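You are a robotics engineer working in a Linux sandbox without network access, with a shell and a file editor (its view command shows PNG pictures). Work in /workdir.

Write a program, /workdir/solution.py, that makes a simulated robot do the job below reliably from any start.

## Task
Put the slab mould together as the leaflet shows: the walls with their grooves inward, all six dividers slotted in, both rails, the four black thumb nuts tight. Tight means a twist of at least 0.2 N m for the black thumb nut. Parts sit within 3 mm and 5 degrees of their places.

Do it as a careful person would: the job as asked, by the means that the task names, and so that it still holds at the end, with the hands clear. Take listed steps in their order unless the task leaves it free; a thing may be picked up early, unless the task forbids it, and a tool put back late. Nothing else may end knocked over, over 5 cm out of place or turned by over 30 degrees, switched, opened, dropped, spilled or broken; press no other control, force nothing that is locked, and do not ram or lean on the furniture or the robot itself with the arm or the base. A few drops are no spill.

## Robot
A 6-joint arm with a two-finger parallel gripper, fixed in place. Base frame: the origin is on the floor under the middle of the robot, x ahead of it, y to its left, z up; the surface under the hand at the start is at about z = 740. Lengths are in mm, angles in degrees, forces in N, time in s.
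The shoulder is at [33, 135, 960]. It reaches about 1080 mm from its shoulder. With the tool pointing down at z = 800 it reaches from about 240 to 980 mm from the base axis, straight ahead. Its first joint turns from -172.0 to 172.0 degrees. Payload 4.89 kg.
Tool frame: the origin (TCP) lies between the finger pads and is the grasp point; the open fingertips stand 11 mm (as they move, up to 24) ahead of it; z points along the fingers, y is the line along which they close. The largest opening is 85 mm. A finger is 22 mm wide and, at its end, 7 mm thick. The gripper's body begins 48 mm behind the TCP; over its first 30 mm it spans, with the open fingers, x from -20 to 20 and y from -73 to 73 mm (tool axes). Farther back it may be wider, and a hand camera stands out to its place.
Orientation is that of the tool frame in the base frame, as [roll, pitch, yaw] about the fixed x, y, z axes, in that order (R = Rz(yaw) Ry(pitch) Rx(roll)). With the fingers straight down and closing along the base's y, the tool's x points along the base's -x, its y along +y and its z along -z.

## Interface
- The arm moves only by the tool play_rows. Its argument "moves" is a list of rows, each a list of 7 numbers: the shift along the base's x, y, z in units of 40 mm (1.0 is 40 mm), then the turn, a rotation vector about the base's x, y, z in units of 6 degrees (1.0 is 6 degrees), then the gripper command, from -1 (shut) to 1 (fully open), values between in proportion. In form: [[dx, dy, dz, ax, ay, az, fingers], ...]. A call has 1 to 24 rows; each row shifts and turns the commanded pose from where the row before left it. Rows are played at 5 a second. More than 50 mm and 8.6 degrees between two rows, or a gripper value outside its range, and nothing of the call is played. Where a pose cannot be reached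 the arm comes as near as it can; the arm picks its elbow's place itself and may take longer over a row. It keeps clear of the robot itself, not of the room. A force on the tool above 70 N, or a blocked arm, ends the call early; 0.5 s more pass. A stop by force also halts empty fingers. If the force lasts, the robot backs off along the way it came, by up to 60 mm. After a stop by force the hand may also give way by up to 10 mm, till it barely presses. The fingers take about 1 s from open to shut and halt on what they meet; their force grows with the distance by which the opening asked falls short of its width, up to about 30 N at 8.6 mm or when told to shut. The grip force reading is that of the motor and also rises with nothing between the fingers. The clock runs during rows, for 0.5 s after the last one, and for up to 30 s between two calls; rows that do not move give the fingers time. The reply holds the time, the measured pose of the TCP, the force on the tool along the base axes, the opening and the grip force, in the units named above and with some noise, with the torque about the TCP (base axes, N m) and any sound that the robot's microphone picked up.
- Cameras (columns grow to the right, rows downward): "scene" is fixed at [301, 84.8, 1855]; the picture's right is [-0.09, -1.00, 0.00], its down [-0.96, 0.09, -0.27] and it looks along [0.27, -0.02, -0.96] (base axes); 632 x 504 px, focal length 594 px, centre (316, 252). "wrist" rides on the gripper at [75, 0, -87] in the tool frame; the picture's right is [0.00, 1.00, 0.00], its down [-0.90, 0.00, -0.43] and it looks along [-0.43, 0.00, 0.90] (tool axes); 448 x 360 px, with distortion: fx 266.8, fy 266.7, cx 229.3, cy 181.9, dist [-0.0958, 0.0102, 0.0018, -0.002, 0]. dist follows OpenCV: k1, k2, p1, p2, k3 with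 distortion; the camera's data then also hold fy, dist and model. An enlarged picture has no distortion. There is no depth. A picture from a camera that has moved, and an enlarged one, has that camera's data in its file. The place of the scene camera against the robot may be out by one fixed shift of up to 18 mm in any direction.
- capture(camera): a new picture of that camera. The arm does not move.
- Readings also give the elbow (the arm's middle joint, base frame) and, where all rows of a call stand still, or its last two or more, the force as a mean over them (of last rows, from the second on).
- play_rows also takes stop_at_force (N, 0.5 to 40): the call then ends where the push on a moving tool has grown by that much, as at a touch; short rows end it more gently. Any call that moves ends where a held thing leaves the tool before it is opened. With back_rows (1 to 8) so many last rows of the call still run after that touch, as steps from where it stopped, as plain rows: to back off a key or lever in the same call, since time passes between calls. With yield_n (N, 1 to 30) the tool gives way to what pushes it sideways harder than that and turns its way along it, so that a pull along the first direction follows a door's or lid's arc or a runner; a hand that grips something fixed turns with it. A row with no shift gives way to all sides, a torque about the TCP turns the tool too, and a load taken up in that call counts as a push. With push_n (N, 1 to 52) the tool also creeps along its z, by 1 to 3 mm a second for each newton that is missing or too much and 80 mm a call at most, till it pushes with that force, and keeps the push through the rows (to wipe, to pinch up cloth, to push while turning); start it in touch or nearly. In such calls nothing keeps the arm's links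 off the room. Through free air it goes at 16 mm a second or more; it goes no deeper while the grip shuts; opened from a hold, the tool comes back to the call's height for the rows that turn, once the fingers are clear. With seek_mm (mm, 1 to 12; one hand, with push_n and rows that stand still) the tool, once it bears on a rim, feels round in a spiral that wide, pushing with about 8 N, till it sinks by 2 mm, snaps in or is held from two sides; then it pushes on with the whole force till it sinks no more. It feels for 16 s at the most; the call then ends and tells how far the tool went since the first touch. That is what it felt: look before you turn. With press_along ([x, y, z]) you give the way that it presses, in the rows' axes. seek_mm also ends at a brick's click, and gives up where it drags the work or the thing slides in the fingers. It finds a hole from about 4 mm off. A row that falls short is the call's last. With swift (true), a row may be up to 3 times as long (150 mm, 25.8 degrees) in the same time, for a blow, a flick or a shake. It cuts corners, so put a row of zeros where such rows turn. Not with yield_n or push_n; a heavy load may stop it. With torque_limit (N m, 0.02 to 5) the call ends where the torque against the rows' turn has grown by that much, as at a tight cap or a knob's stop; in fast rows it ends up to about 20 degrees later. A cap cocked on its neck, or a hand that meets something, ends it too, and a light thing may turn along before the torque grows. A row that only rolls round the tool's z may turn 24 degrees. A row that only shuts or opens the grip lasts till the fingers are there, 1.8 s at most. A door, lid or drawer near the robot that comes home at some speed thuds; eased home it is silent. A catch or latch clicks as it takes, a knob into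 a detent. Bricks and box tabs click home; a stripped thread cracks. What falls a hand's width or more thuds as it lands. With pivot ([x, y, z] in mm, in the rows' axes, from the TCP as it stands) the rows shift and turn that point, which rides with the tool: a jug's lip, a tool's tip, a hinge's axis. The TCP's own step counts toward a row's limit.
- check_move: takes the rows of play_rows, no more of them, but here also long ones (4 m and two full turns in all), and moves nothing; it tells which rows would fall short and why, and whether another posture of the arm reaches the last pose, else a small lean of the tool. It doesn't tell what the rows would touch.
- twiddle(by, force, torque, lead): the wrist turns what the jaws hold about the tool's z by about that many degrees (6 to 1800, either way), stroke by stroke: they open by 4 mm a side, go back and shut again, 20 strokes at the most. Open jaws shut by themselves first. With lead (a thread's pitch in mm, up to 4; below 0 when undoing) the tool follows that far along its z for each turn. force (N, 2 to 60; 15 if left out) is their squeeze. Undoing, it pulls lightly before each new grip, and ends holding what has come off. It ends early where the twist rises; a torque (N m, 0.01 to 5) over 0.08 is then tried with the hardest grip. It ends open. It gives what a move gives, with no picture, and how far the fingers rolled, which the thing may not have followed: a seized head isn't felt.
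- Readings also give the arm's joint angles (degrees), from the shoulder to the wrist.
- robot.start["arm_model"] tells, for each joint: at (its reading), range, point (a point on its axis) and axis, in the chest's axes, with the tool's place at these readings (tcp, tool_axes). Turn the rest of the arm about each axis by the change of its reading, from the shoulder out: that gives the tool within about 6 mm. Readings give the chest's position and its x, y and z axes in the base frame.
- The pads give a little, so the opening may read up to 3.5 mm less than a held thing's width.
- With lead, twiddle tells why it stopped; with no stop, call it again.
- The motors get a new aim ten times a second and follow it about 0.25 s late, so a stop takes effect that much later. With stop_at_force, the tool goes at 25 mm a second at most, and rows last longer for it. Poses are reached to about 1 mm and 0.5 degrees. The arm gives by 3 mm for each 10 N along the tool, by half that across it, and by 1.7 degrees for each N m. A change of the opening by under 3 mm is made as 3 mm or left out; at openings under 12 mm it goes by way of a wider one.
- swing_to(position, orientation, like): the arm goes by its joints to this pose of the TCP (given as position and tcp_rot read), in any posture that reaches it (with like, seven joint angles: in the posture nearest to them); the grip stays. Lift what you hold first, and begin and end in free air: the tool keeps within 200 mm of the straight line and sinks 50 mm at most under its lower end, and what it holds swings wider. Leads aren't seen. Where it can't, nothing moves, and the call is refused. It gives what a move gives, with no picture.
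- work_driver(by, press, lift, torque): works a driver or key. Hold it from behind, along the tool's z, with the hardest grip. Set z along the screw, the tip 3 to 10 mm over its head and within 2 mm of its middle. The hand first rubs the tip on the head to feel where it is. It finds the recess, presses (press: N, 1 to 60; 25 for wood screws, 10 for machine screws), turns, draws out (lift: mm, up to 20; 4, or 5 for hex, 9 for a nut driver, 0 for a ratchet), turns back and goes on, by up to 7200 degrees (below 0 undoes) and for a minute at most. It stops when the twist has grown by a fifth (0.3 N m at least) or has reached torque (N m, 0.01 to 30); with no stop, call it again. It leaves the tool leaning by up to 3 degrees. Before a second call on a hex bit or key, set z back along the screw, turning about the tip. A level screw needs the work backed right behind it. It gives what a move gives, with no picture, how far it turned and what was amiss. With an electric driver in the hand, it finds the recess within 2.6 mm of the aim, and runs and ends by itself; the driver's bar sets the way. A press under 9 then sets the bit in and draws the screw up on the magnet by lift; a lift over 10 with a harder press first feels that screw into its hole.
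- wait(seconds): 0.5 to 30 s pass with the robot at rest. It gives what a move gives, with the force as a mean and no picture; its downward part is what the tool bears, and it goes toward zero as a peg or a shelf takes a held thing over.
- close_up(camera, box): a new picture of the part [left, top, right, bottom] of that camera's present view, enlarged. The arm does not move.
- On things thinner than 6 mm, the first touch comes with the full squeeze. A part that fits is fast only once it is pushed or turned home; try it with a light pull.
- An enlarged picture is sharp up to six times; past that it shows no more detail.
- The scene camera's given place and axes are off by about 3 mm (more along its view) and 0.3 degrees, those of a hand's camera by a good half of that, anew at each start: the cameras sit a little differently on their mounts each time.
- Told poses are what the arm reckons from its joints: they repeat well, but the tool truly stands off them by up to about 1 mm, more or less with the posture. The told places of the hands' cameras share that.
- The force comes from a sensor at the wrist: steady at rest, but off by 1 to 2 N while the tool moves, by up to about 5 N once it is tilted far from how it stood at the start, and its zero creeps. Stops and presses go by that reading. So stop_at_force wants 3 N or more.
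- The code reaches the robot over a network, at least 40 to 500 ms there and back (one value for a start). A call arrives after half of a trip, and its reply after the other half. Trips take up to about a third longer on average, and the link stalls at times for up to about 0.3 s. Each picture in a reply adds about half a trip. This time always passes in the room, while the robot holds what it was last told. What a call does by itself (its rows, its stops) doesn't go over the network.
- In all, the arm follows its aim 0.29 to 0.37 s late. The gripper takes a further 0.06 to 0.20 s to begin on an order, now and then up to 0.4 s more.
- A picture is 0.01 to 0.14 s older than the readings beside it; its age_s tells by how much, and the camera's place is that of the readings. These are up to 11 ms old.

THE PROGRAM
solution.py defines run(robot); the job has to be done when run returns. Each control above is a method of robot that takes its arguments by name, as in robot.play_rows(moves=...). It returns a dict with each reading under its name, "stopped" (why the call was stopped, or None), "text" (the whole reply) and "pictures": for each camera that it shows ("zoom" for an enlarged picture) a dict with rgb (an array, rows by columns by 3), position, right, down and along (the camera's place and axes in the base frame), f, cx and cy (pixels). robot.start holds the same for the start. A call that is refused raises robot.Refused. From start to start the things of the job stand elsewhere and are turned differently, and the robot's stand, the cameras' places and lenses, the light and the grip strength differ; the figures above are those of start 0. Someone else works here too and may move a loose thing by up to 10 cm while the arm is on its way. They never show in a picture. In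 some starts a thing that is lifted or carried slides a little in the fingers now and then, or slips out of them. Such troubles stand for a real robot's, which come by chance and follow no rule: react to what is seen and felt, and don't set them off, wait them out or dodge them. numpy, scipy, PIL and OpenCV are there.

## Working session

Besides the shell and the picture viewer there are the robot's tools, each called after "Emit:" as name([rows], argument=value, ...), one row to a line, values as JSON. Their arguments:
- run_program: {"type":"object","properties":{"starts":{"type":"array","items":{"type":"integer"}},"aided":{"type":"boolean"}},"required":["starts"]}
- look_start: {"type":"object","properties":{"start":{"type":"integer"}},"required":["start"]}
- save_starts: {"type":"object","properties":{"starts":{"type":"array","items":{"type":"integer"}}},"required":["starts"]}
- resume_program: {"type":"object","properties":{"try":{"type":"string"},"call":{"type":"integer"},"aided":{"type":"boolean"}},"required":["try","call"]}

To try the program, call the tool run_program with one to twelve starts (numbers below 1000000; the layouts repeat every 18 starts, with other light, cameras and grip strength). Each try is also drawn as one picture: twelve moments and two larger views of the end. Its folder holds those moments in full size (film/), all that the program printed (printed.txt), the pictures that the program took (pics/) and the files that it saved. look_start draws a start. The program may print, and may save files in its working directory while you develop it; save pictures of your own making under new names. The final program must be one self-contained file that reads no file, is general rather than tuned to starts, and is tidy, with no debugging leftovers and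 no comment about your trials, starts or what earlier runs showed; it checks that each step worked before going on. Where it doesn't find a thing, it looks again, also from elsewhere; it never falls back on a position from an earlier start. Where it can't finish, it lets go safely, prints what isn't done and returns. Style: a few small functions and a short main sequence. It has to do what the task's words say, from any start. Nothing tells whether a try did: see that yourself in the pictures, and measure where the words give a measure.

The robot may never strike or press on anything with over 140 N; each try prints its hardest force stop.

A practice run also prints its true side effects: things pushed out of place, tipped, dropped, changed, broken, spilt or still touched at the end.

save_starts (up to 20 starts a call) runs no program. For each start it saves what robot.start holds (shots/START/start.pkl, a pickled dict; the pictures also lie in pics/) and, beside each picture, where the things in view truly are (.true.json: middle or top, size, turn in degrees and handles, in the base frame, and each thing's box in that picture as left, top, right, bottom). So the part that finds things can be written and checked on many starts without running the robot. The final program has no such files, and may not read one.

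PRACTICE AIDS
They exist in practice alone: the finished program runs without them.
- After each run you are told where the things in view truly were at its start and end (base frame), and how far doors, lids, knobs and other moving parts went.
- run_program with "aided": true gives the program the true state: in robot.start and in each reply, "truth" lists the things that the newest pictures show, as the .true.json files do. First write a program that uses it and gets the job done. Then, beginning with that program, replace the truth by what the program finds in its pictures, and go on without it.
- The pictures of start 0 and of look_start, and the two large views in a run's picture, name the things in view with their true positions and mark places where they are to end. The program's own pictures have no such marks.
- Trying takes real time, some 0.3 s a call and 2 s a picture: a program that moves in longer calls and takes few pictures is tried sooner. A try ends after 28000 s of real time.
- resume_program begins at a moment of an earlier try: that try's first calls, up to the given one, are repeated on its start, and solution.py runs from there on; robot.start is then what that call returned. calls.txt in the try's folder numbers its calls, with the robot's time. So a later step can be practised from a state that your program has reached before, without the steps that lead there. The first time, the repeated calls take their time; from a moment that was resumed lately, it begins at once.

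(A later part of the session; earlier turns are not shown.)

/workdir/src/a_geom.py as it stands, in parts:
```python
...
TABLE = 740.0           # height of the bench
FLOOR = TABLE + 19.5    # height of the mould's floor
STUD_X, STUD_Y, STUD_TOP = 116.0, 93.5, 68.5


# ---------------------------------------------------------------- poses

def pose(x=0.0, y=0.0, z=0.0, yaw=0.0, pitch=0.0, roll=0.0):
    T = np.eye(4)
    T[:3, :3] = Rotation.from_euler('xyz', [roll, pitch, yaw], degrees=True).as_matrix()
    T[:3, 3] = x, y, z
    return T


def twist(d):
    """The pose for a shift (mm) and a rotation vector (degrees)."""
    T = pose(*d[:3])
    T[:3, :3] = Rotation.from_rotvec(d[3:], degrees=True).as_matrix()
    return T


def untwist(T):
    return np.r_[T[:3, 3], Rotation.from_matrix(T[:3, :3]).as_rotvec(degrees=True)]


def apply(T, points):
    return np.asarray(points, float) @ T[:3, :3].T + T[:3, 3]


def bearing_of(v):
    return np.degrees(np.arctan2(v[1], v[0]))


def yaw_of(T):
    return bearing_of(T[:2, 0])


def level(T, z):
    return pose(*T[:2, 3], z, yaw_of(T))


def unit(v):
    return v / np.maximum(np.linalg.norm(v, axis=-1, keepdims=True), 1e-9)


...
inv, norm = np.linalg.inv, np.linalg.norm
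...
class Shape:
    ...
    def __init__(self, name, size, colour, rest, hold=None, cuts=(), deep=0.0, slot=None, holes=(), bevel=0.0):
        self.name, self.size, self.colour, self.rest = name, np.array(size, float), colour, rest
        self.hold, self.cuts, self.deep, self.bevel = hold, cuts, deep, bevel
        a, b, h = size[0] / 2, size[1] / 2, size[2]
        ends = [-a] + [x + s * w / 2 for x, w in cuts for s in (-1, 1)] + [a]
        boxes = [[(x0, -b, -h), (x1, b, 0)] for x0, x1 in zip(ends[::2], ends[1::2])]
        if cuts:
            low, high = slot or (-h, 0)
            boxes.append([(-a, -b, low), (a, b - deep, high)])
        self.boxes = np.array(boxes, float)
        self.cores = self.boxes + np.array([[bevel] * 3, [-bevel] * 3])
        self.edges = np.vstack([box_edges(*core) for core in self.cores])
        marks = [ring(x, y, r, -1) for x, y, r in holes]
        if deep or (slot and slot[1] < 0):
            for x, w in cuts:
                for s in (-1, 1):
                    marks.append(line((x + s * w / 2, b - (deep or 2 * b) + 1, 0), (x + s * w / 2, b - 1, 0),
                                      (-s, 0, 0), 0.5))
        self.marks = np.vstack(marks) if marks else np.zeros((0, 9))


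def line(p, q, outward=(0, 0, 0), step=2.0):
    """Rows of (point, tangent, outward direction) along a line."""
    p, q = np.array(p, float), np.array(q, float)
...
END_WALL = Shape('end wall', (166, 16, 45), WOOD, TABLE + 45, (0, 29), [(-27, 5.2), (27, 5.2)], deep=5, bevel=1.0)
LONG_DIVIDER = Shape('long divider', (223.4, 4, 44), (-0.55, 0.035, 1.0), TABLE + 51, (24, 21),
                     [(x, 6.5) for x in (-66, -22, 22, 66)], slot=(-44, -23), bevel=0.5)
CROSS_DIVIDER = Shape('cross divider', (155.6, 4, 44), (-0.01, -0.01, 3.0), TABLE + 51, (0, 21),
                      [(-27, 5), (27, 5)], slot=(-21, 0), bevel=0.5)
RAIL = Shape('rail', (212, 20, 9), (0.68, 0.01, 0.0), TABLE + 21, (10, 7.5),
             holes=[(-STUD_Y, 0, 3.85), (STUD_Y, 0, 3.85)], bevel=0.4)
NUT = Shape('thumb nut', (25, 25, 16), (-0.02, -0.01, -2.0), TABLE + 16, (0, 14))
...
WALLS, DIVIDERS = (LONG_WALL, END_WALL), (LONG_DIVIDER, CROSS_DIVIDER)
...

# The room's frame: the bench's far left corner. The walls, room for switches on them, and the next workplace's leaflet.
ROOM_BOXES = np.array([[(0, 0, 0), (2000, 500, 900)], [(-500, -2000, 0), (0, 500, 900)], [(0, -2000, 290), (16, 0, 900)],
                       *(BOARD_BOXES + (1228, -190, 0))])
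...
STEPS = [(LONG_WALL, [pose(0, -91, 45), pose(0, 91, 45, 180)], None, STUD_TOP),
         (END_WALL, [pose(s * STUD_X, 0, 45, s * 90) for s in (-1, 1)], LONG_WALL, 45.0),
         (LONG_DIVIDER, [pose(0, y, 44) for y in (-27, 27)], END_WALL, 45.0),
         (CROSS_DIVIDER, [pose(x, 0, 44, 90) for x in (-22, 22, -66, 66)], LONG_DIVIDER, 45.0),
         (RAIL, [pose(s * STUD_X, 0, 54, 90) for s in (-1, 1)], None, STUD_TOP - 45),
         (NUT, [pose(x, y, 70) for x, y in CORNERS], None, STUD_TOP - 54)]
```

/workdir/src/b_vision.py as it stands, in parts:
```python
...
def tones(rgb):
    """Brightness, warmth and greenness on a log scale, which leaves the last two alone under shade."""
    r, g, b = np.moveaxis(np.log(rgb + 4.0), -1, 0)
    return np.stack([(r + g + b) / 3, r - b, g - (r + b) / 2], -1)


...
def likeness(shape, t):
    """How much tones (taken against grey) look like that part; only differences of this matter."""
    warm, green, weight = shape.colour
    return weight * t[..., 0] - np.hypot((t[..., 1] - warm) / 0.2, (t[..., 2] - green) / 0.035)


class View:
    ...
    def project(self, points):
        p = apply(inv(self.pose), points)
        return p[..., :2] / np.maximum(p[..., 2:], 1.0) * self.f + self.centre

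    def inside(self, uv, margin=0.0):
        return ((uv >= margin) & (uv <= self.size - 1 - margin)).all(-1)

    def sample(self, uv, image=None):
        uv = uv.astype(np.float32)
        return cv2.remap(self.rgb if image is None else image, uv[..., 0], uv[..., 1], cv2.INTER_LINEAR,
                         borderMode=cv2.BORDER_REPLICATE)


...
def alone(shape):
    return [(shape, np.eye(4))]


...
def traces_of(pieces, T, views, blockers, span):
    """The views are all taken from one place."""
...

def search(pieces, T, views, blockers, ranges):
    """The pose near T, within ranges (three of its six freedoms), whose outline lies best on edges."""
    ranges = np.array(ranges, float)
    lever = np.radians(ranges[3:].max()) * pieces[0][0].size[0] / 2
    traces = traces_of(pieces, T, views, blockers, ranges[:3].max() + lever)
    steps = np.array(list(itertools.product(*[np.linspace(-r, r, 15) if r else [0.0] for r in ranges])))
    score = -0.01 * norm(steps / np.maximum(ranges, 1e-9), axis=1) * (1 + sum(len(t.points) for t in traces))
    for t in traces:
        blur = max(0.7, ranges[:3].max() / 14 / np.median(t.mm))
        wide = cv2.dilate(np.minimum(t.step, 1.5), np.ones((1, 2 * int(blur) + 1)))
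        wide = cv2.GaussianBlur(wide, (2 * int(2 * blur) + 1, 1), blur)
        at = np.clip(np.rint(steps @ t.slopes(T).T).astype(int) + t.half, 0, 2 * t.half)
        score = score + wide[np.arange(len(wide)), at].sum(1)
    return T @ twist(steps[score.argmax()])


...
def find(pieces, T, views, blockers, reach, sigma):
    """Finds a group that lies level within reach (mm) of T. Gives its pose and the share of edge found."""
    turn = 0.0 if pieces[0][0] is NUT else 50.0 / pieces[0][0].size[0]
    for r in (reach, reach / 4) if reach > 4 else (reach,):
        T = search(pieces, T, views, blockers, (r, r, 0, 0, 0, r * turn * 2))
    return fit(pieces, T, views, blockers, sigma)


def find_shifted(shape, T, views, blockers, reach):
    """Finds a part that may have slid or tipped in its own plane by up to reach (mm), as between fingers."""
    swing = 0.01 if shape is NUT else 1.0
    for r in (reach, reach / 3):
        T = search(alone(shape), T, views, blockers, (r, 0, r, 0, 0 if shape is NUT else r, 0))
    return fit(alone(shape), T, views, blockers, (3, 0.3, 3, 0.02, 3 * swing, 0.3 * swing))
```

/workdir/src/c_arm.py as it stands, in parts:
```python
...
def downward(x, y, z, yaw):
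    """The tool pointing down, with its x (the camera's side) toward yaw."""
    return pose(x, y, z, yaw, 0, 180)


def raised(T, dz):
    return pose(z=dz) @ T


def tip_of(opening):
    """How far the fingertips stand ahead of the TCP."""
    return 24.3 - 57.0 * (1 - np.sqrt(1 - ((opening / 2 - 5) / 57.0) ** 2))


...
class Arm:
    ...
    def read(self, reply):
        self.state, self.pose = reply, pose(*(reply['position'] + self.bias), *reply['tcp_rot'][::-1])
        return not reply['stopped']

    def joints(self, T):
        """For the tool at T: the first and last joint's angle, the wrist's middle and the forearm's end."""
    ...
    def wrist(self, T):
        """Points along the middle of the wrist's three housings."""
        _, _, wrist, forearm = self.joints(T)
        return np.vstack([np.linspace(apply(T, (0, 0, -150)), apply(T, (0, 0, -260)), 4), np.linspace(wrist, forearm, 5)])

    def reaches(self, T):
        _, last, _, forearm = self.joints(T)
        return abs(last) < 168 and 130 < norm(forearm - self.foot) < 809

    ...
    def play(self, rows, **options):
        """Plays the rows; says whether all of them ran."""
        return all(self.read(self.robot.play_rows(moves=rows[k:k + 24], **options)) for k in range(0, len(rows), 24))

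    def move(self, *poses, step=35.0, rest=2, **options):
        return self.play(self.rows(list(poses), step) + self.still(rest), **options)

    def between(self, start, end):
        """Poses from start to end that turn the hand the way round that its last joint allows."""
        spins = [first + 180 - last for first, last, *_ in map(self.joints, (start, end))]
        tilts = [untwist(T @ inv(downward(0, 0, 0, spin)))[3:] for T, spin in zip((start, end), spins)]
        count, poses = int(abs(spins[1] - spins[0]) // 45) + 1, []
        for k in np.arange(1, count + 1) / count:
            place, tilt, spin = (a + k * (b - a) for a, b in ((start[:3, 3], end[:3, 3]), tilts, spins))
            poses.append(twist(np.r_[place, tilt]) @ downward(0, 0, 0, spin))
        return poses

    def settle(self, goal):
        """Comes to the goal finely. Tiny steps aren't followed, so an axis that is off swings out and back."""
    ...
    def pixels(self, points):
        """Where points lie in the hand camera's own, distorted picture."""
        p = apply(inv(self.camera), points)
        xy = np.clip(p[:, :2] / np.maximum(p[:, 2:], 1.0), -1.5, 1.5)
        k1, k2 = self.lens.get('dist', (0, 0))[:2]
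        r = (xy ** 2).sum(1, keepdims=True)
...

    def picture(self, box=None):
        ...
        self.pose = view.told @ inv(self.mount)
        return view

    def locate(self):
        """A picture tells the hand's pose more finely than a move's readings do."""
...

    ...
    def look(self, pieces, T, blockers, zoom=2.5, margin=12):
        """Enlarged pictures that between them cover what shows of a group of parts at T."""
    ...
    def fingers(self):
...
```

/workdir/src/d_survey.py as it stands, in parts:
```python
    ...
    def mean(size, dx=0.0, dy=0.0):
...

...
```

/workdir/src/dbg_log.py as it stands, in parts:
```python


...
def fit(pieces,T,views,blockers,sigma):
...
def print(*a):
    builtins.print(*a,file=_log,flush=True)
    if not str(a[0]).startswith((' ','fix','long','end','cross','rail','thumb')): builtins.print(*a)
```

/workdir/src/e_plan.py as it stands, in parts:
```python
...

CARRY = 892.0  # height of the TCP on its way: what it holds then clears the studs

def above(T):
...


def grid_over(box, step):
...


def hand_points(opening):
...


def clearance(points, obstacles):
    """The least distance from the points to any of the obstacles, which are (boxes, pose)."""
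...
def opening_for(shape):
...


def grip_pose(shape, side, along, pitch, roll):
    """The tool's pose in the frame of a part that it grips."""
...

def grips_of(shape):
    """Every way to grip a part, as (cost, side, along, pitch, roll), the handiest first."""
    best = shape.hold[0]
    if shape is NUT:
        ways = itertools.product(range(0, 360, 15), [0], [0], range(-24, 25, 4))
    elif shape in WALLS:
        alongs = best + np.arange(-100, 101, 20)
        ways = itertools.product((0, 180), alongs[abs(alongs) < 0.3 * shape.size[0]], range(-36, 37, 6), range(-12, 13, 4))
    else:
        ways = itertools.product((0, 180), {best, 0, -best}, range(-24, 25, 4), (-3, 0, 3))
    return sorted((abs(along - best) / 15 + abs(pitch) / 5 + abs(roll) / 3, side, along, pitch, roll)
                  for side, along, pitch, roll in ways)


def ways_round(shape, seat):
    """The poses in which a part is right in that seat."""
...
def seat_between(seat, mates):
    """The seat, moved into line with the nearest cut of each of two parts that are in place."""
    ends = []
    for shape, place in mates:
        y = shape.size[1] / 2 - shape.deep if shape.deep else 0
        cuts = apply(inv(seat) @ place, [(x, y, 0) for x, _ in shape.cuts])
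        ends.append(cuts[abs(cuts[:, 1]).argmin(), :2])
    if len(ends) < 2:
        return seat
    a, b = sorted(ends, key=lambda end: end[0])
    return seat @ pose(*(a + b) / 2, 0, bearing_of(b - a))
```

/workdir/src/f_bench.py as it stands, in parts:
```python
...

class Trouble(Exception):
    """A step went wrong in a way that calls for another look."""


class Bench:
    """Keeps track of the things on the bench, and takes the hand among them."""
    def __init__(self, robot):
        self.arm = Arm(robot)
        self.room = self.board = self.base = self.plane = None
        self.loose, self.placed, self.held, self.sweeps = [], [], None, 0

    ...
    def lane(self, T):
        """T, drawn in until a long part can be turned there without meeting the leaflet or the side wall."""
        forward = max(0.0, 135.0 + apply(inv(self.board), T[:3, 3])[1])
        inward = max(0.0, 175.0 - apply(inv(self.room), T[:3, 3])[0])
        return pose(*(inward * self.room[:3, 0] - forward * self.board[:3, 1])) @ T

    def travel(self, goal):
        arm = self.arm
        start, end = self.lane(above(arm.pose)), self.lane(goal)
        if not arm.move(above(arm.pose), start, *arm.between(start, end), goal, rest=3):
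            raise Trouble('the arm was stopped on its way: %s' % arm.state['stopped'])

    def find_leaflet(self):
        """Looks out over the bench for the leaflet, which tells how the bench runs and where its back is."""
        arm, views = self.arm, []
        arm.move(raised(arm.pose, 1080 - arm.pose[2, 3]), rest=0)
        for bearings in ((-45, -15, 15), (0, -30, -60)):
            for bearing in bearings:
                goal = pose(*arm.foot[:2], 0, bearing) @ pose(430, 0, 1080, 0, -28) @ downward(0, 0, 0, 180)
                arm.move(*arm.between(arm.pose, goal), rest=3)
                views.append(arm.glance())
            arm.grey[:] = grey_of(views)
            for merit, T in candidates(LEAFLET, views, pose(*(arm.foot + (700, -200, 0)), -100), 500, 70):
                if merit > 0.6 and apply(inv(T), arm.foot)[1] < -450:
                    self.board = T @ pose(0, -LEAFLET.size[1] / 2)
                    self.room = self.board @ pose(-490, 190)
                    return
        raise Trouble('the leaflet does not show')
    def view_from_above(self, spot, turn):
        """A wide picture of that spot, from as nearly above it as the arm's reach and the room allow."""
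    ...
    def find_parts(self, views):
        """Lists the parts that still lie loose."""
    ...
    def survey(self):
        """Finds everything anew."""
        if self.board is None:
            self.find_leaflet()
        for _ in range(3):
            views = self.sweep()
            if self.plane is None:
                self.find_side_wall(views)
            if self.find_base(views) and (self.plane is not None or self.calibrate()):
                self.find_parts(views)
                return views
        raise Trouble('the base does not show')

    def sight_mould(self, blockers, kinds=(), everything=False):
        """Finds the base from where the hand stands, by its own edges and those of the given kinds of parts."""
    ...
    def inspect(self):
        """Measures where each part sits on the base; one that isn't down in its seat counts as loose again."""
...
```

View /workdir/tmp/o.jpg

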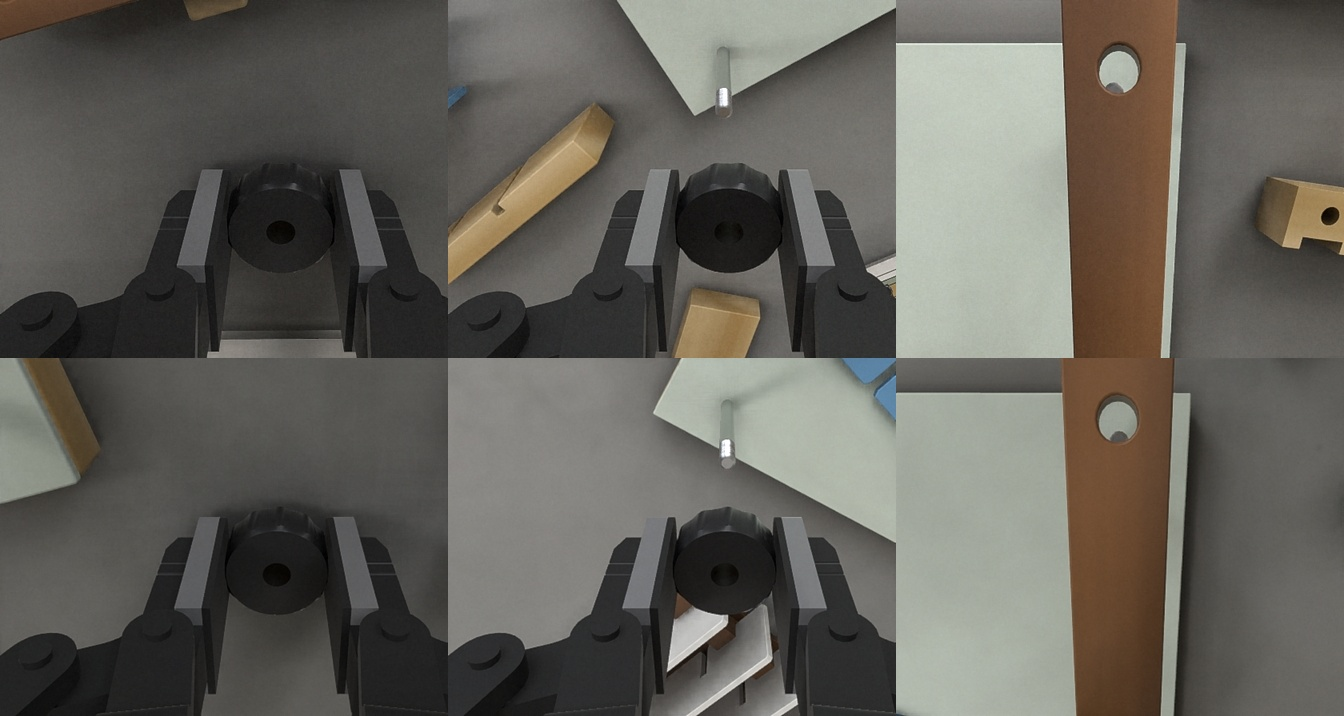

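```bash
cd /workdir; cp -r src bak/src_025; python3 - <<'E'
import re
def sub(f,a,b,n=1):
    s=open(f).read(); assert s.count(a)>=1,(f,a); open(f,'w').write(s.replace(a,b) if n==0 else s.replace(a,b,n))
A,B,C,D,E_,F,G=['src/'+n for n in ('a_geom.py','b_vision.py','c_arm.py','d_survey.py','e_plan.py','f_bench.py','g_job.py')]
sub(A,"TABLE + 51, (24, 21),","TABLE + 51, (0, 21),")
sub(A,'''STUD_X, STUD_Y, STUD_TOP = 116.0, 93.5, 68.5
''','''STUD_X, STUD_Y, STUD_TOP = 116.0, 93.5, 68.5


class Trouble(Exception):
    """A step went wrong in a way that calls for another look."""
''')
sub(F,'''class Trouble(Exception):
    """A step went wrong in a way that calls for another look."""


''','')
sub(B,'''def search(pieces, T, views, blockers, ranges):
    """The pose near T, within ranges (three of its six freedoms), whose outline lies best on edges."""
    ranges = np.array(ranges, float)
    lever = np.radians(ranges[3:].max()) * pieces[0][0].size[0] / 2
    traces = traces_of(pieces, T, views, blockers, ranges[:3].max() + lever)
    steps = np.array(list(itertools.product(*[np.linspace(-r, r, 15) if r else [0.0] for r in ranges])))
''','''def lattice(*ranges):
    return np.array(list(itertools.product(*[np.linspace(-r, r, 15) if r else [0.0] for r in ranges])))


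def search(pieces, T, views, blockers, steps):
    """The pose, one of those twists away from T, whose outline lies best on edges."""
    ranges = abs(steps).max(0)
    lever = np.radians(ranges[3:].max()) * pieces[0][0].size[0] / 2
    traces = traces_of(pieces, T, views, blockers, ranges[:3].max() + lever)
''')
sub(B,"T = search(pieces, T, views, blockers, (r, r, 0, 0, 0, r * turn * 2))","T = search(pieces, T, views, blockers, lattice(r, r, 0, 0, 0, r * turn * 2))")
s=open(B).read(); s=s[:s.index('def find_shifted')]+'''def find_slid(shape, T, tcp, views, blockers):
    """Finds a part that was gripped at T. When it slides between the pads it sinks, and tips toward its heavy end."""
    off = 0.0 if shape is NUT else apply(inv(T), tcp)[0]
    tip = -off / (off ** 2 + 28 ** 2)
    way = np.array([tip * shape.hold[1] / 2, 0, -1, 0, np.degrees(tip), 0])
    for low, high in ((0, 13), (-2, 2)):
        T = search(alone(shape), T, views, blockers, np.linspace(low, high, 21)[:, None] * way)
    return fit(alone(shape), T, views, blockers, (0.7, 0.3, 1, 0.02, 0.01 + abs(off) / 25, 0.003 if shape is NUT else 0.3))


def filled(shape, T, views):
    """How much like the part itself its cuts look. Of two ways round, the right one gives less."""
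    points = apply(T, shape.hollows)
    seen = [view.sample(uv[None])[0, view.inside(uv, 2)] for view in views for uv in [view.project(points)]]
    return likeness(shape, tones(np.vstack(seen)) - views[0].grey).mean()
'''
open(B,'w').write(s)
sub(A,'''        self.marks = np.vstack(marks) if marks else np.zeros((0, 9))
''','''        self.marks = np.vstack(marks) if marks else np.zeros((0, 9))
        spots = ([(b - k, 0) for k in (1.5, 2.5, 3.5)] if deep or not slot else
                 [(0, z) for z in np.linspace(2, 18, 5) * (1 if slot[1] == 0 else -1) - h * (slot[1] == 0)])
        self.hollows = np.array([(x + dx, y, z) for x, _ in cuts for dx in (-1, 0, 1) for y, z in spots])
''')
sub(C,'''        """Plays the rows; says whether all of them ran."""
        return all(self.read(self.robot.play_rows(moves=rows[k:k + 24], **options)) for k in range(0, len(rows), 24))
''','''        """Plays the rows; says whether all of them ran. Only the touch that was asked for may end them early."""
        for k in range(0, len(rows), 24):
            if not self.read(self.robot.play_rows(moves=rows[k:k + 24], **options)):
                if 'left the tool' in self.state['stopped'] or not options:
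                    raise Trouble(self.state['stopped'].split(';')[0])
                return False
        return True
''')
sub(C,'''    def between(self''','''    def feel(self, goal, step=3.0, force=5.0):
        """Goes slowly toward the goal until it touches something; says whether it came all the way."""
        return self.move(goal, step=step, rest=0, stop_at_force=force)

    @property
    def lowest(self):
        """The height of the lowest fingertip."""
        return apply(self.pose, [(x, 0, tip_of(self.state['grip_width'])) for x in (-11, 11)])[:, 2].min()

    def between(self''')
sub(E_,"CARRY = 892.0","CARRY = 905.0")
sub(E_,"ways = itertools.product((0, 180), {best, 0, -best}, range(-24, 25, 4), (-3, 0, 3))","ways = itertools.product((0, 180), [best], range(-24, 25, 4), (-3, 0, 3))")
sub(E_,"return seat @ pose(*(a + b) / 2, 0, bearing_of(b - a))\n",'''return seat @ pose(*(a + b) / 2, 0, bearing_of(b - a))


def way_round(start, end):
    """The corners to go by from start to end, in the mould's frame, so as not to pass over its cells."""
    corners = np.array([(150, 125), (-150, 125), (-150, -125), (150, -125)])

    def length(vias):
        path = np.vstack([np.linspace(a, b, 30) for a, b in zip([start, *vias], [*vias, end])])
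        return norm(np.diff(path, axis=0), axis=1).sum() + 100 * (abs(path) < (114, 90)).all(1).sum()

    return min((vias for count in range(3) for vias in itertools.permutations(corners, count)), key=length)
''')
E
cat > /tmp/g.py <<'E'


# ---------------------------------------------------------------- taking and fitting

class Job(Bench):
    """held is the kind of part in the fingers. gripped is its pose in the tool's frame as taken, grip as last seen."""

    grip = gripped = None

    def choose_grip(self, shape, T, seat):
        """The handiest grip that has room. Gives the tool's pose, the part's pose in it, and whether it can be seated."""
        arm, points, obstacles = self.arm, hand_points(opening_for(shape)), self.obstacles()
        goals, best = ways_round(shape, self.base @ seat), (np.inf, None)
        for cost, side, along, pitch, roll in grips_of(shape):
            if cost >= best[0]:
                break
            tool, grip = T @ grip_pose(shape, side, along, pitch, roll), inv(grip_pose(shape, side, along, pitch, 0))
            if self.admits(tool, above(tool)):
                room = clearance(apply(tool, points), obstacles)
                handy = any(arm.reaches(goal @ inv(grip)) for goal in goals) and (
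                    shape not in WALLS or (abs(pitch) <= 12 and abs(along - shape.hold[0]) <= 20))
                cost += 5 * (not handy) + max(0, 6 - room) + abs(arm.joints(tool)[1]) / 1000
                if room > 1.5 and cost < best[0]:
                    best = cost, (tool, grip, handy)
                    note = side, along, pitch, roll, round(room, 1), handy  # dbg
        if best[1] is None:
            raise Trouble('there is no way to grip the %s' % shape.name)
        print('  grip', *note)  # dbg
        return best[1]

    def sight_loose(self, shape, T):
        """Finds a loose part closely from where the hand stands, and for a wall which side its grooves are on."""
        arm, sigma = self.arm, (5, 5, 0.05, 0.1, 0.1, 0.01) if shape is NUT else (5, 5, 0.4, 0.1, 0.1, 3)
        blockers = arm.fingers() + [(kind.boxes, K) for kind, K in self.loose if K is not T]
        views = arm.look(alone(shape), T, blockers, margin=20)
        found, share = find(alone(shape), T, views, blockers, 8.0, sigma)
        if shape in WALLS and share > 0.5:
            print('  sides', [round(float(filled(shape, found @ pose(yaw=turn), views)), 2) for turn in (0, 180)])  # dbg
            found = min((found, found @ pose(yaw=180)), key=lambda way: filled(shape, way, views))
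            found, share = find(alone(shape), found, views, blockers, 2.0, sigma)
        print('  loose', untwist(inv(T) @ found).round(2), [round(float(share), 2)], len(views))  # dbg
        if share < 0.6:
            raise Trouble('the %s is not where it was' % shape.name)
        return found

    def sight_held(self):
        """Finds how the part sits in the fingers; says whether it has slid since the last look."""
        arm, shape, blockers = self.arm, self.held, self.arm.fingers()
        views = arm.look(alone(shape), arm.pose @ self.gripped, blockers, margin=25)
        T, share = find_slid(shape, arm.pose @ self.gripped, arm.pose[:3, 3], views, blockers)
        print('  held', untwist(inv(arm.pose @ self.gripped) @ T).round(2), round(share, 2), arm.state['grip_width'], arm.state['clock'])  # dbg
        if share < 0.5 or not self.holding():
            raise Trouble('the %s does not show in the fingers' % shape.name)
        change, self.grip = untwist(inv(arm.pose @ self.grip) @ T), inv(arm.pose) @ T
        return (abs(change[::2]) > (0.6, 3.5, 0.8)).any()

    def holding(self):
        return self.held is not None and abs(self.arm.state['grip_width'] - self.held.size[1]) < 2.0

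    def pick(self, shape, seat):
        """Lifts the nearest loose part of that kind; says whether it can be seated as it is held."""
        arm = self.arm
        index = min((k for k, (kind, _) in enumerate(self.loose) if kind is shape),
                    key=lambda k: norm((self.loose[k][1] - self.base)[:2, 3]))
        T = self.loose[index][1]
        try:
            arm.opening = opening_for(shape)
            self.travel(above(self.choose_grip(shape, T, seat)[0]))
            T = self.sight_loose(shape, T)
            self.loose[index] = shape, T
            tool, grip, handy = self.choose_grip(shape, T, seat)
        finally:
            del self.loose[index]
            self.lost.append((shape, T[:3, 3]))
        if norm(untwist(inv(arm.pose) @ tool)[3:]) > 15:
            self.travel(above(tool))
        arm.move(above(tool), raised(tool, shape.hold[1] + 12))
        if not arm.move(tool, step=4.0, stop_at_force=5):
            raise Trouble('the fingers met something')
        arm.locate()
        off = untwist(inv(tool @ grip) @ arm.pose @ grip)
        self.grip = self.gripped = grip @ inv(twist(off * [1, 0, 1, 0, 1, 0]))
        if abs(arm.grip(0.0) - shape.size[1]) > 2.0:
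            raise Trouble('the fingers missed the %s' % shape.name)
        print('  closed', arm.state['grip_width'], arm.state['force'], arm.state['grasp_force'], off.round(2))  # dbg
        self.held = self.lost.pop()[0]
        arm.move(raised(tool, 30), step=10.0, rest=0)
        return handy

    def release(self):
        arm, shape, self.held = self.arm, self.held, None
        arm.grip(opening_for(shape) - 4)
        arm.move(raised(arm.pose, shape.hold[1] + 8), step=12.0, rest=0)

    def set_down(self):
        """Stands the held part on a clear spot of the bench."""
        arm, shape = self.arm, self.held
        tool = next(T for spot in self.spots(shape) for T in [spot @ inv(self.grip)] if self.admits(T, above(T)))
        self.travel(above(tool))
        arm.move(raised(tool, 35))
        arm.feel(raised(tool, -3))
        self.loose.append((shape, level(arm.pose @ self.grip, TABLE + shape.size[2])))
        self.release()

    def aim(self, seat, slide):
        """Holds the part just over its seat. Gives the tool's pose for the seated part."""
        arm, tool = self.arm, self.base @ seat @ inv(self.grip)
        if self.held is NUT:
            for corner in way_round(apply(inv(self.base), arm.pose[:3, 3])[:2], seat[:2, 3]):
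                self.travel(above(pose(*self.base[:3, :2] @ (corner - seat[:2, 3])) @ tool))
            self.travel(above(tool))
            self.sight_held()
        else:
            inward = -unit(self.base[:3, :2] @ seat[:2, 3])
            self.travel(above(pose(*(35 * inward - 30 * tool[:3, 0])) @ tool))
            self.sight_held()
            arm.move(above(pose(*(25 * inward + 25 * tool[:3, 0])) @ tool), rest=3)
        self.sight_mould(arm.fingers() + [(self.held.boxes, arm.pose @ self.grip)], WALLS + (LONG_DIVIDER, RAIL))
        for _ in range(4):
            tool, grip = self.base @ seat @ inv(self.grip), self.grip
            arm.move(raised(tool, max(slide + 25, arm.pose[2, 3] - tool[2, 3])), rest=0)
            arm.feel(raised(tool, slide + 7), step=5.0)
            print('  settle', *[np.round(v, 2) for v in arm.settle(raised(tool, slide + 7))])
            if not self.sight_held():
                return tool
        raise Trouble('the %s keeps sliding in the fingers' % self.held.name)

    def lower(self, tool, slide):
        """Slides the held part down toward that pose of the tool; says whether it is well on its way into the seat."""
        arm = self.arm
        if arm.feel(raised(arm.pose, -14), step=1.0, force=6):
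            arm.feel(raised(arm.pose, tool[2, 3] - 1 - arm.pose[2, 3]), force=4 if self.held is NUT else 8)
        print('  lower', not arm.state['stopped'], untwist(arm.pose @ inv(tool))[3:].round(2), (arm.pose - tool)[:3, 3].round(2), arm.state['force'], arm.state['torque'])  # dbg
        return arm.pose[2, 3] - tool[2, 3] < max(0.4 * slide, 10.0)

    def screw(self, seat):
        """Turns the nut under the hand down until it is tight; says whether it is."""
        arm, self.held = self.arm, None
        start = self.base @ seat @ pose(z=5.5) @ inv(self.gripped)
        for _ in range(8):
            arm.read(arm.robot.twiddle(by=1800, lead=1.0, torque=0.35))
            print('  twiddle', untwist(inv(start) @ arm.pose).round(1), arm.state['stopped'], arm.state['fingers rolled'], arm.state['strokes'])  # dbg
            arm.opening = opening_for(NUT) - 4
            if 'torque asked for' in (arm.state['stopped'] or ''):
                break
            arm.move(*arm.between(arm.pose, start))
        arm.move(raised(arm.pose, 25), step=12.0, rest=0)
        return 'torque asked for' in (arm.state['stopped'] or 'torque asked for')

    def press_home(self, seat):
        """Presses on the middle of a part with shut fingers; says whether its top is as low as the seat's."""
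        arm, top = self.arm, (self.base @ seat)[:3, 3]
        arm.opening = 0.0
        arm.move(downward(*top + (0, 0, tip_of(0) + 30), yaw_of(arm.pose)), rest=4)
        missed = arm.feel(raised(arm.pose, -34), step=2.5, force=8)
        high = arm.lowest - top[2]
        print('  press', missed, round(high, 1))  # dbg
        arm.move(raised(arm.pose, 15), rest=0)
        return not missed and abs(high) < 2.0

    def fit_part(self, shape, seat, mate, slide):
        """Takes a part of that kind and puts it into the seat."""
        arm = self.arm
        if not self.pick(shape, seat):
            self.set_down()
            self.pick(shape, seat)
        seat = seat_between(seat, [part for part in self.placed if part[0] is mate])
        seat = min(ways_round(shape, seat), key=lambda way: abs(arm.joints(self.base @ way @ inv(self.grip))[1]))
        if not any(self.lower(self.aim(seat, slide), slide) for _ in range(2)):
            raise Trouble('the %s does not go in' % shape.name)
        self.lost.append((shape, (self.base @ seat)[:3, 3]))
        self.screw(seat) if shape is NUT else self.release()
        if not self.press_home(seat):
            raise Trouble('the %s is not down in its seat' % shape.name)
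        self.placed.append((self.lost.pop()[0], seat))
        self.inspect()


def run(robot):
    job = Job(robot)
    job.survey()
    for shape, seats, mate, slide in STEPS:
        for k, seat in enumerate(seats):
            print(shape.name, k, job.arm.state['clock'])  # dbg
            job.fit_part(shape, seat, mate, slide)
E
cp /tmp/g.py src/g_job.py; python3 - <<'E'
def sub(f,a,b,n=1):
    s=open(f).read(); assert s.count(a)>=1,(f,a); open(f,'w').write(s.replace(a,b,n))
F='/workdir/src/f_bench.py'
sub(F,"self.loose, self.placed, self.held, self.sweeps = [], [], None, 0","self.loose, self.placed, self.lost, self.stands, self.held, self.sweeps = [], [], [], [], None, 0")
sub(F,'''        forward = max(0.0, 135.0 + apply(inv(self.board), T[:3, 3])[1])''','''        forward = max(0.0, (30.0 if self.held is NUT else 135.0) + apply(inv(self.board), T[:3, 3])[1])''')
sub(F,'''        if not arm.move(above(arm.pose), start, *arm.between(start, end), goal, rest=3):
            raise Trouble('the arm was stopped on its way: %s' % arm.state['stopped'])
''','''        arm.move(above(arm.pose), start, *arm.between(start, end), goal, rest=3)

    def admits(self, *tools):
        """Whether the arm reaches these poses with its wrist clear of everything."""
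        return all(map(self.arm.reaches, tools)) and clearance(np.vstack([self.arm.wrist(T) for T in tools]), self.obstacles()) > 48

    def spots(self, shape):
        """Poses in which a part could stand by itself on the bench, the roomiest and nearest first."""
        (length, _, height), taken, found = shape.size, self.obstacles() + self.stands + [(FRONT_BOXES, self.board)], []
        footprint = grid_over([(-length / 2, -20, 5 - height), (length / 2, 20, 5 - height)], 25)
        for x, y, turn in itertools.product(range(-400, 401, 50), range(-480, -150, 40), (90, 0)):
            top = apply(self.board, (x, y, height))
            T = pose(*top, bearing_of(top - self.arm.foot) + turn)
            room = min(clearance(apply(T, footprint), taken), 70)
            cost = norm(top - self.arm.pose[:3, 3]) / 20 + abs(norm((top - self.arm.foot)[:2]) - 500) / 20 - room - turn / 10
            found += [(cost, T), (cost, T @ pose(yaw=180))] if room > 15 else []
        return [T for _, T in sorted(found, key=lambda one: one[0])]
''')
sub(F,'''                self.find_parts(views)
''','''                self.find_parts(views)
                self.stands = self.stands or [(STAND_BOXES[shape], level(T, TABLE)) for shape, T in self.loose if shape in STAND_BOXES]
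''')
sub('/workdir/src/a_geom.py','''
# The room's frame''','''FRONT_BOXES = np.array([[(-2000, -2000, 0), (2000, -560, 50)]])  # where the bench ends

# The stretch of rack or rest under each part that is laid out on one.
STAND_BOXES = {shape: np.array([[(-x, -y, 0), (x, y, z)]]) for shape, x, y, z in
               ((LONG_DIVIDER, 55, 20, 20), (CROSS_DIVIDER, 55, 20, 20), (RAIL, 65, 30, 12))}

# The room's frame''')
E
cat > src/dbg_drop.py <<'E'


import pickle
def pack(vs): return [dict(rgb=cv2.imencode('.png',v.rgb.astype(np.uint8))[1],told=v.told,f=v.f,centre=v.centre) for v in vs]
def run(robot):
    start=int(os.getcwd().split('start')[-1]); rng=np.random.default_rng(start)
    job=Job(robot); arm=job.arm; LOG=[]; TR=[]
    cu=robot.close_up
    def close_up(**k):
        r=cu(**k); TR.extend(r.get('truth',[])); return r
    robot.close_up=close_up
    job.survey()
    todo=[(shape,seat,mate,slide) for shape,seats,mate,slide in STEPS for seat in seats]
    build=(0,1,2,3,4,5,6,7,9,12,12,12)[start%12]
    def record(shape,near):
        job.held=None; arm.opening=85.; TR.clear(); views=[]
        for turn,dx,dy in ((0,40,-120),(0,40,0),(0,40,120),(180,-40,120),(180,-40,0),(180,-40,-120)):
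            views+=job.view_from_above(np.r_[near[:2],TABLE]+job.board[:3,:2]@(dx,dy),turn)
        known=[T for s,T in job.loose if s is shape]+[job.base@p for s,p in job.placed if s is shape]
        ts=[t for t in TR if t['name'].endswith(shape.name) and not any(norm(np.array(t['centre'])-apply(K,(0,0,-shape.size[2]/2)))<9 for K in known+FALLEN)]
        t=min(ts,key=lambda t:norm(np.array(t['centre'])-near)) if ts else None; close=[]
        print('dropped',shape.name,t and (t['centre'],t['tilt'],(np.array(t['centre'])-near)[:2].round(),apply(inv(job.base),t['centre']).round()))
        if t:
            for turn,dx,dy in ((0,30,-90),(0,30,90),(180,-30,0)):
                if job.view_from_above(np.r_[t['centre'][:2],TABLE]+job.board[:3,:2]@(dx,dy),turn):
                    uv=arm.pixels([t['centre']])[0]; tile=np.array([448,360])/(6 if shape is NUT else 2)
                    c=np.clip(uv-tile/2,0,[448,360]-tile); close.append(arm.picture(np.r_[c,c+tile]))
            FALLEN.append(pose(*t['centre'])@pose(z=shape.size[2]/2))
        LOG.append(dict(name=shape.name,near=near,truth=t,views=pack(views),close=pack(close),fix=arm.fix,grey=arm.grey,base=job.base,board=job.board,room=job.room,
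            loose=[(s.name,T) for s,T in job.loose],placed=[(s.name,T) for s,T in job.placed],stands=job.stands,foot=arm.foot))
        pickle.dump(LOG,open('log.pkl','wb'))
    FALLEN=[]; drops=0
    for k,(shape,seat,mate,slide) in enumerate(todo):
        print(shape.name,k,arm.state['clock'])
        try:
            if k<build and not drops: job.fit_part(shape,seat,mate,slide); continue
            if drops>=7: break
            drops+=1
            job.pick(shape,seat)
            tool=min((job.base@w@inv(job.grip) for w in ways_round(shape,seat)),key=lambda T:abs(arm.joints(T)[1]))
            a,b=job.lane(above(arm.pose)),job.lane(above(tool))
            rows=arm.rows([above(arm.pose),a,*arm.between(a,b)]); n=int(len(rows)*(rng.uniform(.7,1) if drops==1 else rng.uniform(.15,.8)))
            rows=rows[:n+4]
            for r in range(max(n-3,1),len(rows)): rows[r]=rows[r][:6]+[(shape.size[1]+14)/42.5-1]
            arm.opening=shape.size[1]+14; arm.play(rows[-24:] if len(rows)<=24 else rows); raise Trouble('test drop')
        except Trouble as e:
            print(' ',e)
            if str(e)!='test drop': drops+=1
            if job.holding() and str(e)!='test drop': arm.move(above(arm.pose))
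            near=job.lost.pop()[1] if job.lost else arm.pose[:3,3].copy()
            arm.move(above(arm.pose)); arm.grip(85.)
            try: record(shape,near)
            except Trouble as e: print('record failed',e); return
E
./build.sh src/dbg_draw.py src/dbg_log.py src/dbg_drop.py; sed -i "s/'rail','thumb'/'rail','thumb','dropped'/" src/dbg_log.py; ./build.sh src/dbg_draw.py src/dbg_log.py src/dbg_drop.py; python3 -c "
import solution as s
print(s.END_WALL.hollows[:4],s.LONG_DIVIDER.hollows[:5],s.CROSS_DIVIDER.hollows[:5]); print(s.way_round((300,0),(-116,93.5)),s.way_round((0,-300),(116,93.5)),s.way_round((300,-300),(-116,93.5)))"; rm -f log.txt
```

```text
1155 solution.py
1155 solution.py
[[-28.    6.5   0. ]
 [-28.    5.5   0. ]
 [-28.    4.5   0. ]
 [-27.    6.5   0. ]] [[-67.   0.  -2.]
 [-67.   0.  -6.]
 [-67.   0. -10.]
 [-67.   0. -14.]
 [-67.   0. -18.]] [[-28.   0. -42.]
 [-28.   0. -38.]
 [-28.   0. -34.]
 [-28.   0. -30.]
 [-28.   0. -26.]]
(array([150, 125]),) (array([ 150, -125]),) (array([-150, -125]),)
```

```bash
cd /workdir && ls && ls src && wc -l src/*.py && cat build.sh
```

```text
__pycache__
bak
build.sh
pics
runs
shots
solution.py
src
start0
tmp
a_geom.py
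b_vision.py
c_arm.py
d_survey.py
dbg_draw.py
dbg_drop.py
dbg_log.py
dbg_nonut.py
dbg_nut.py
dbg_rec1.py
dbg_slide.py
dbg_steps.py
dbg_topple.py
dbg_truth.py
e_plan.py
f_bench.py
g_job.py
  155 src/a_geom.py
  209 src/b_vision.py
  177 src/c_arm.py
   82 src/d_survey.py
   16 src/dbg_draw.py
   53 src/dbg_drop.py
   17 src/dbg_log.py
    3 src/dbg_nonut.py
   20 src/dbg_nut.py
   16 src/dbg_rec1.py
   50 src/dbg_slide.py
   31 src/dbg_steps.py
   45 src/dbg_topple.py
   19 src/dbg_truth.py
   81 src/e_plan.py
  180 src/f_bench.py
  185 src/g_job.py
 1339 total
#!/bin/bash
# usage: build.sh [dbg files...]
cd /workdir; cat src/[a-z]_*.py "$@" > solution.py; python3 -m py_compile solution.py && wc -l solution.py
```

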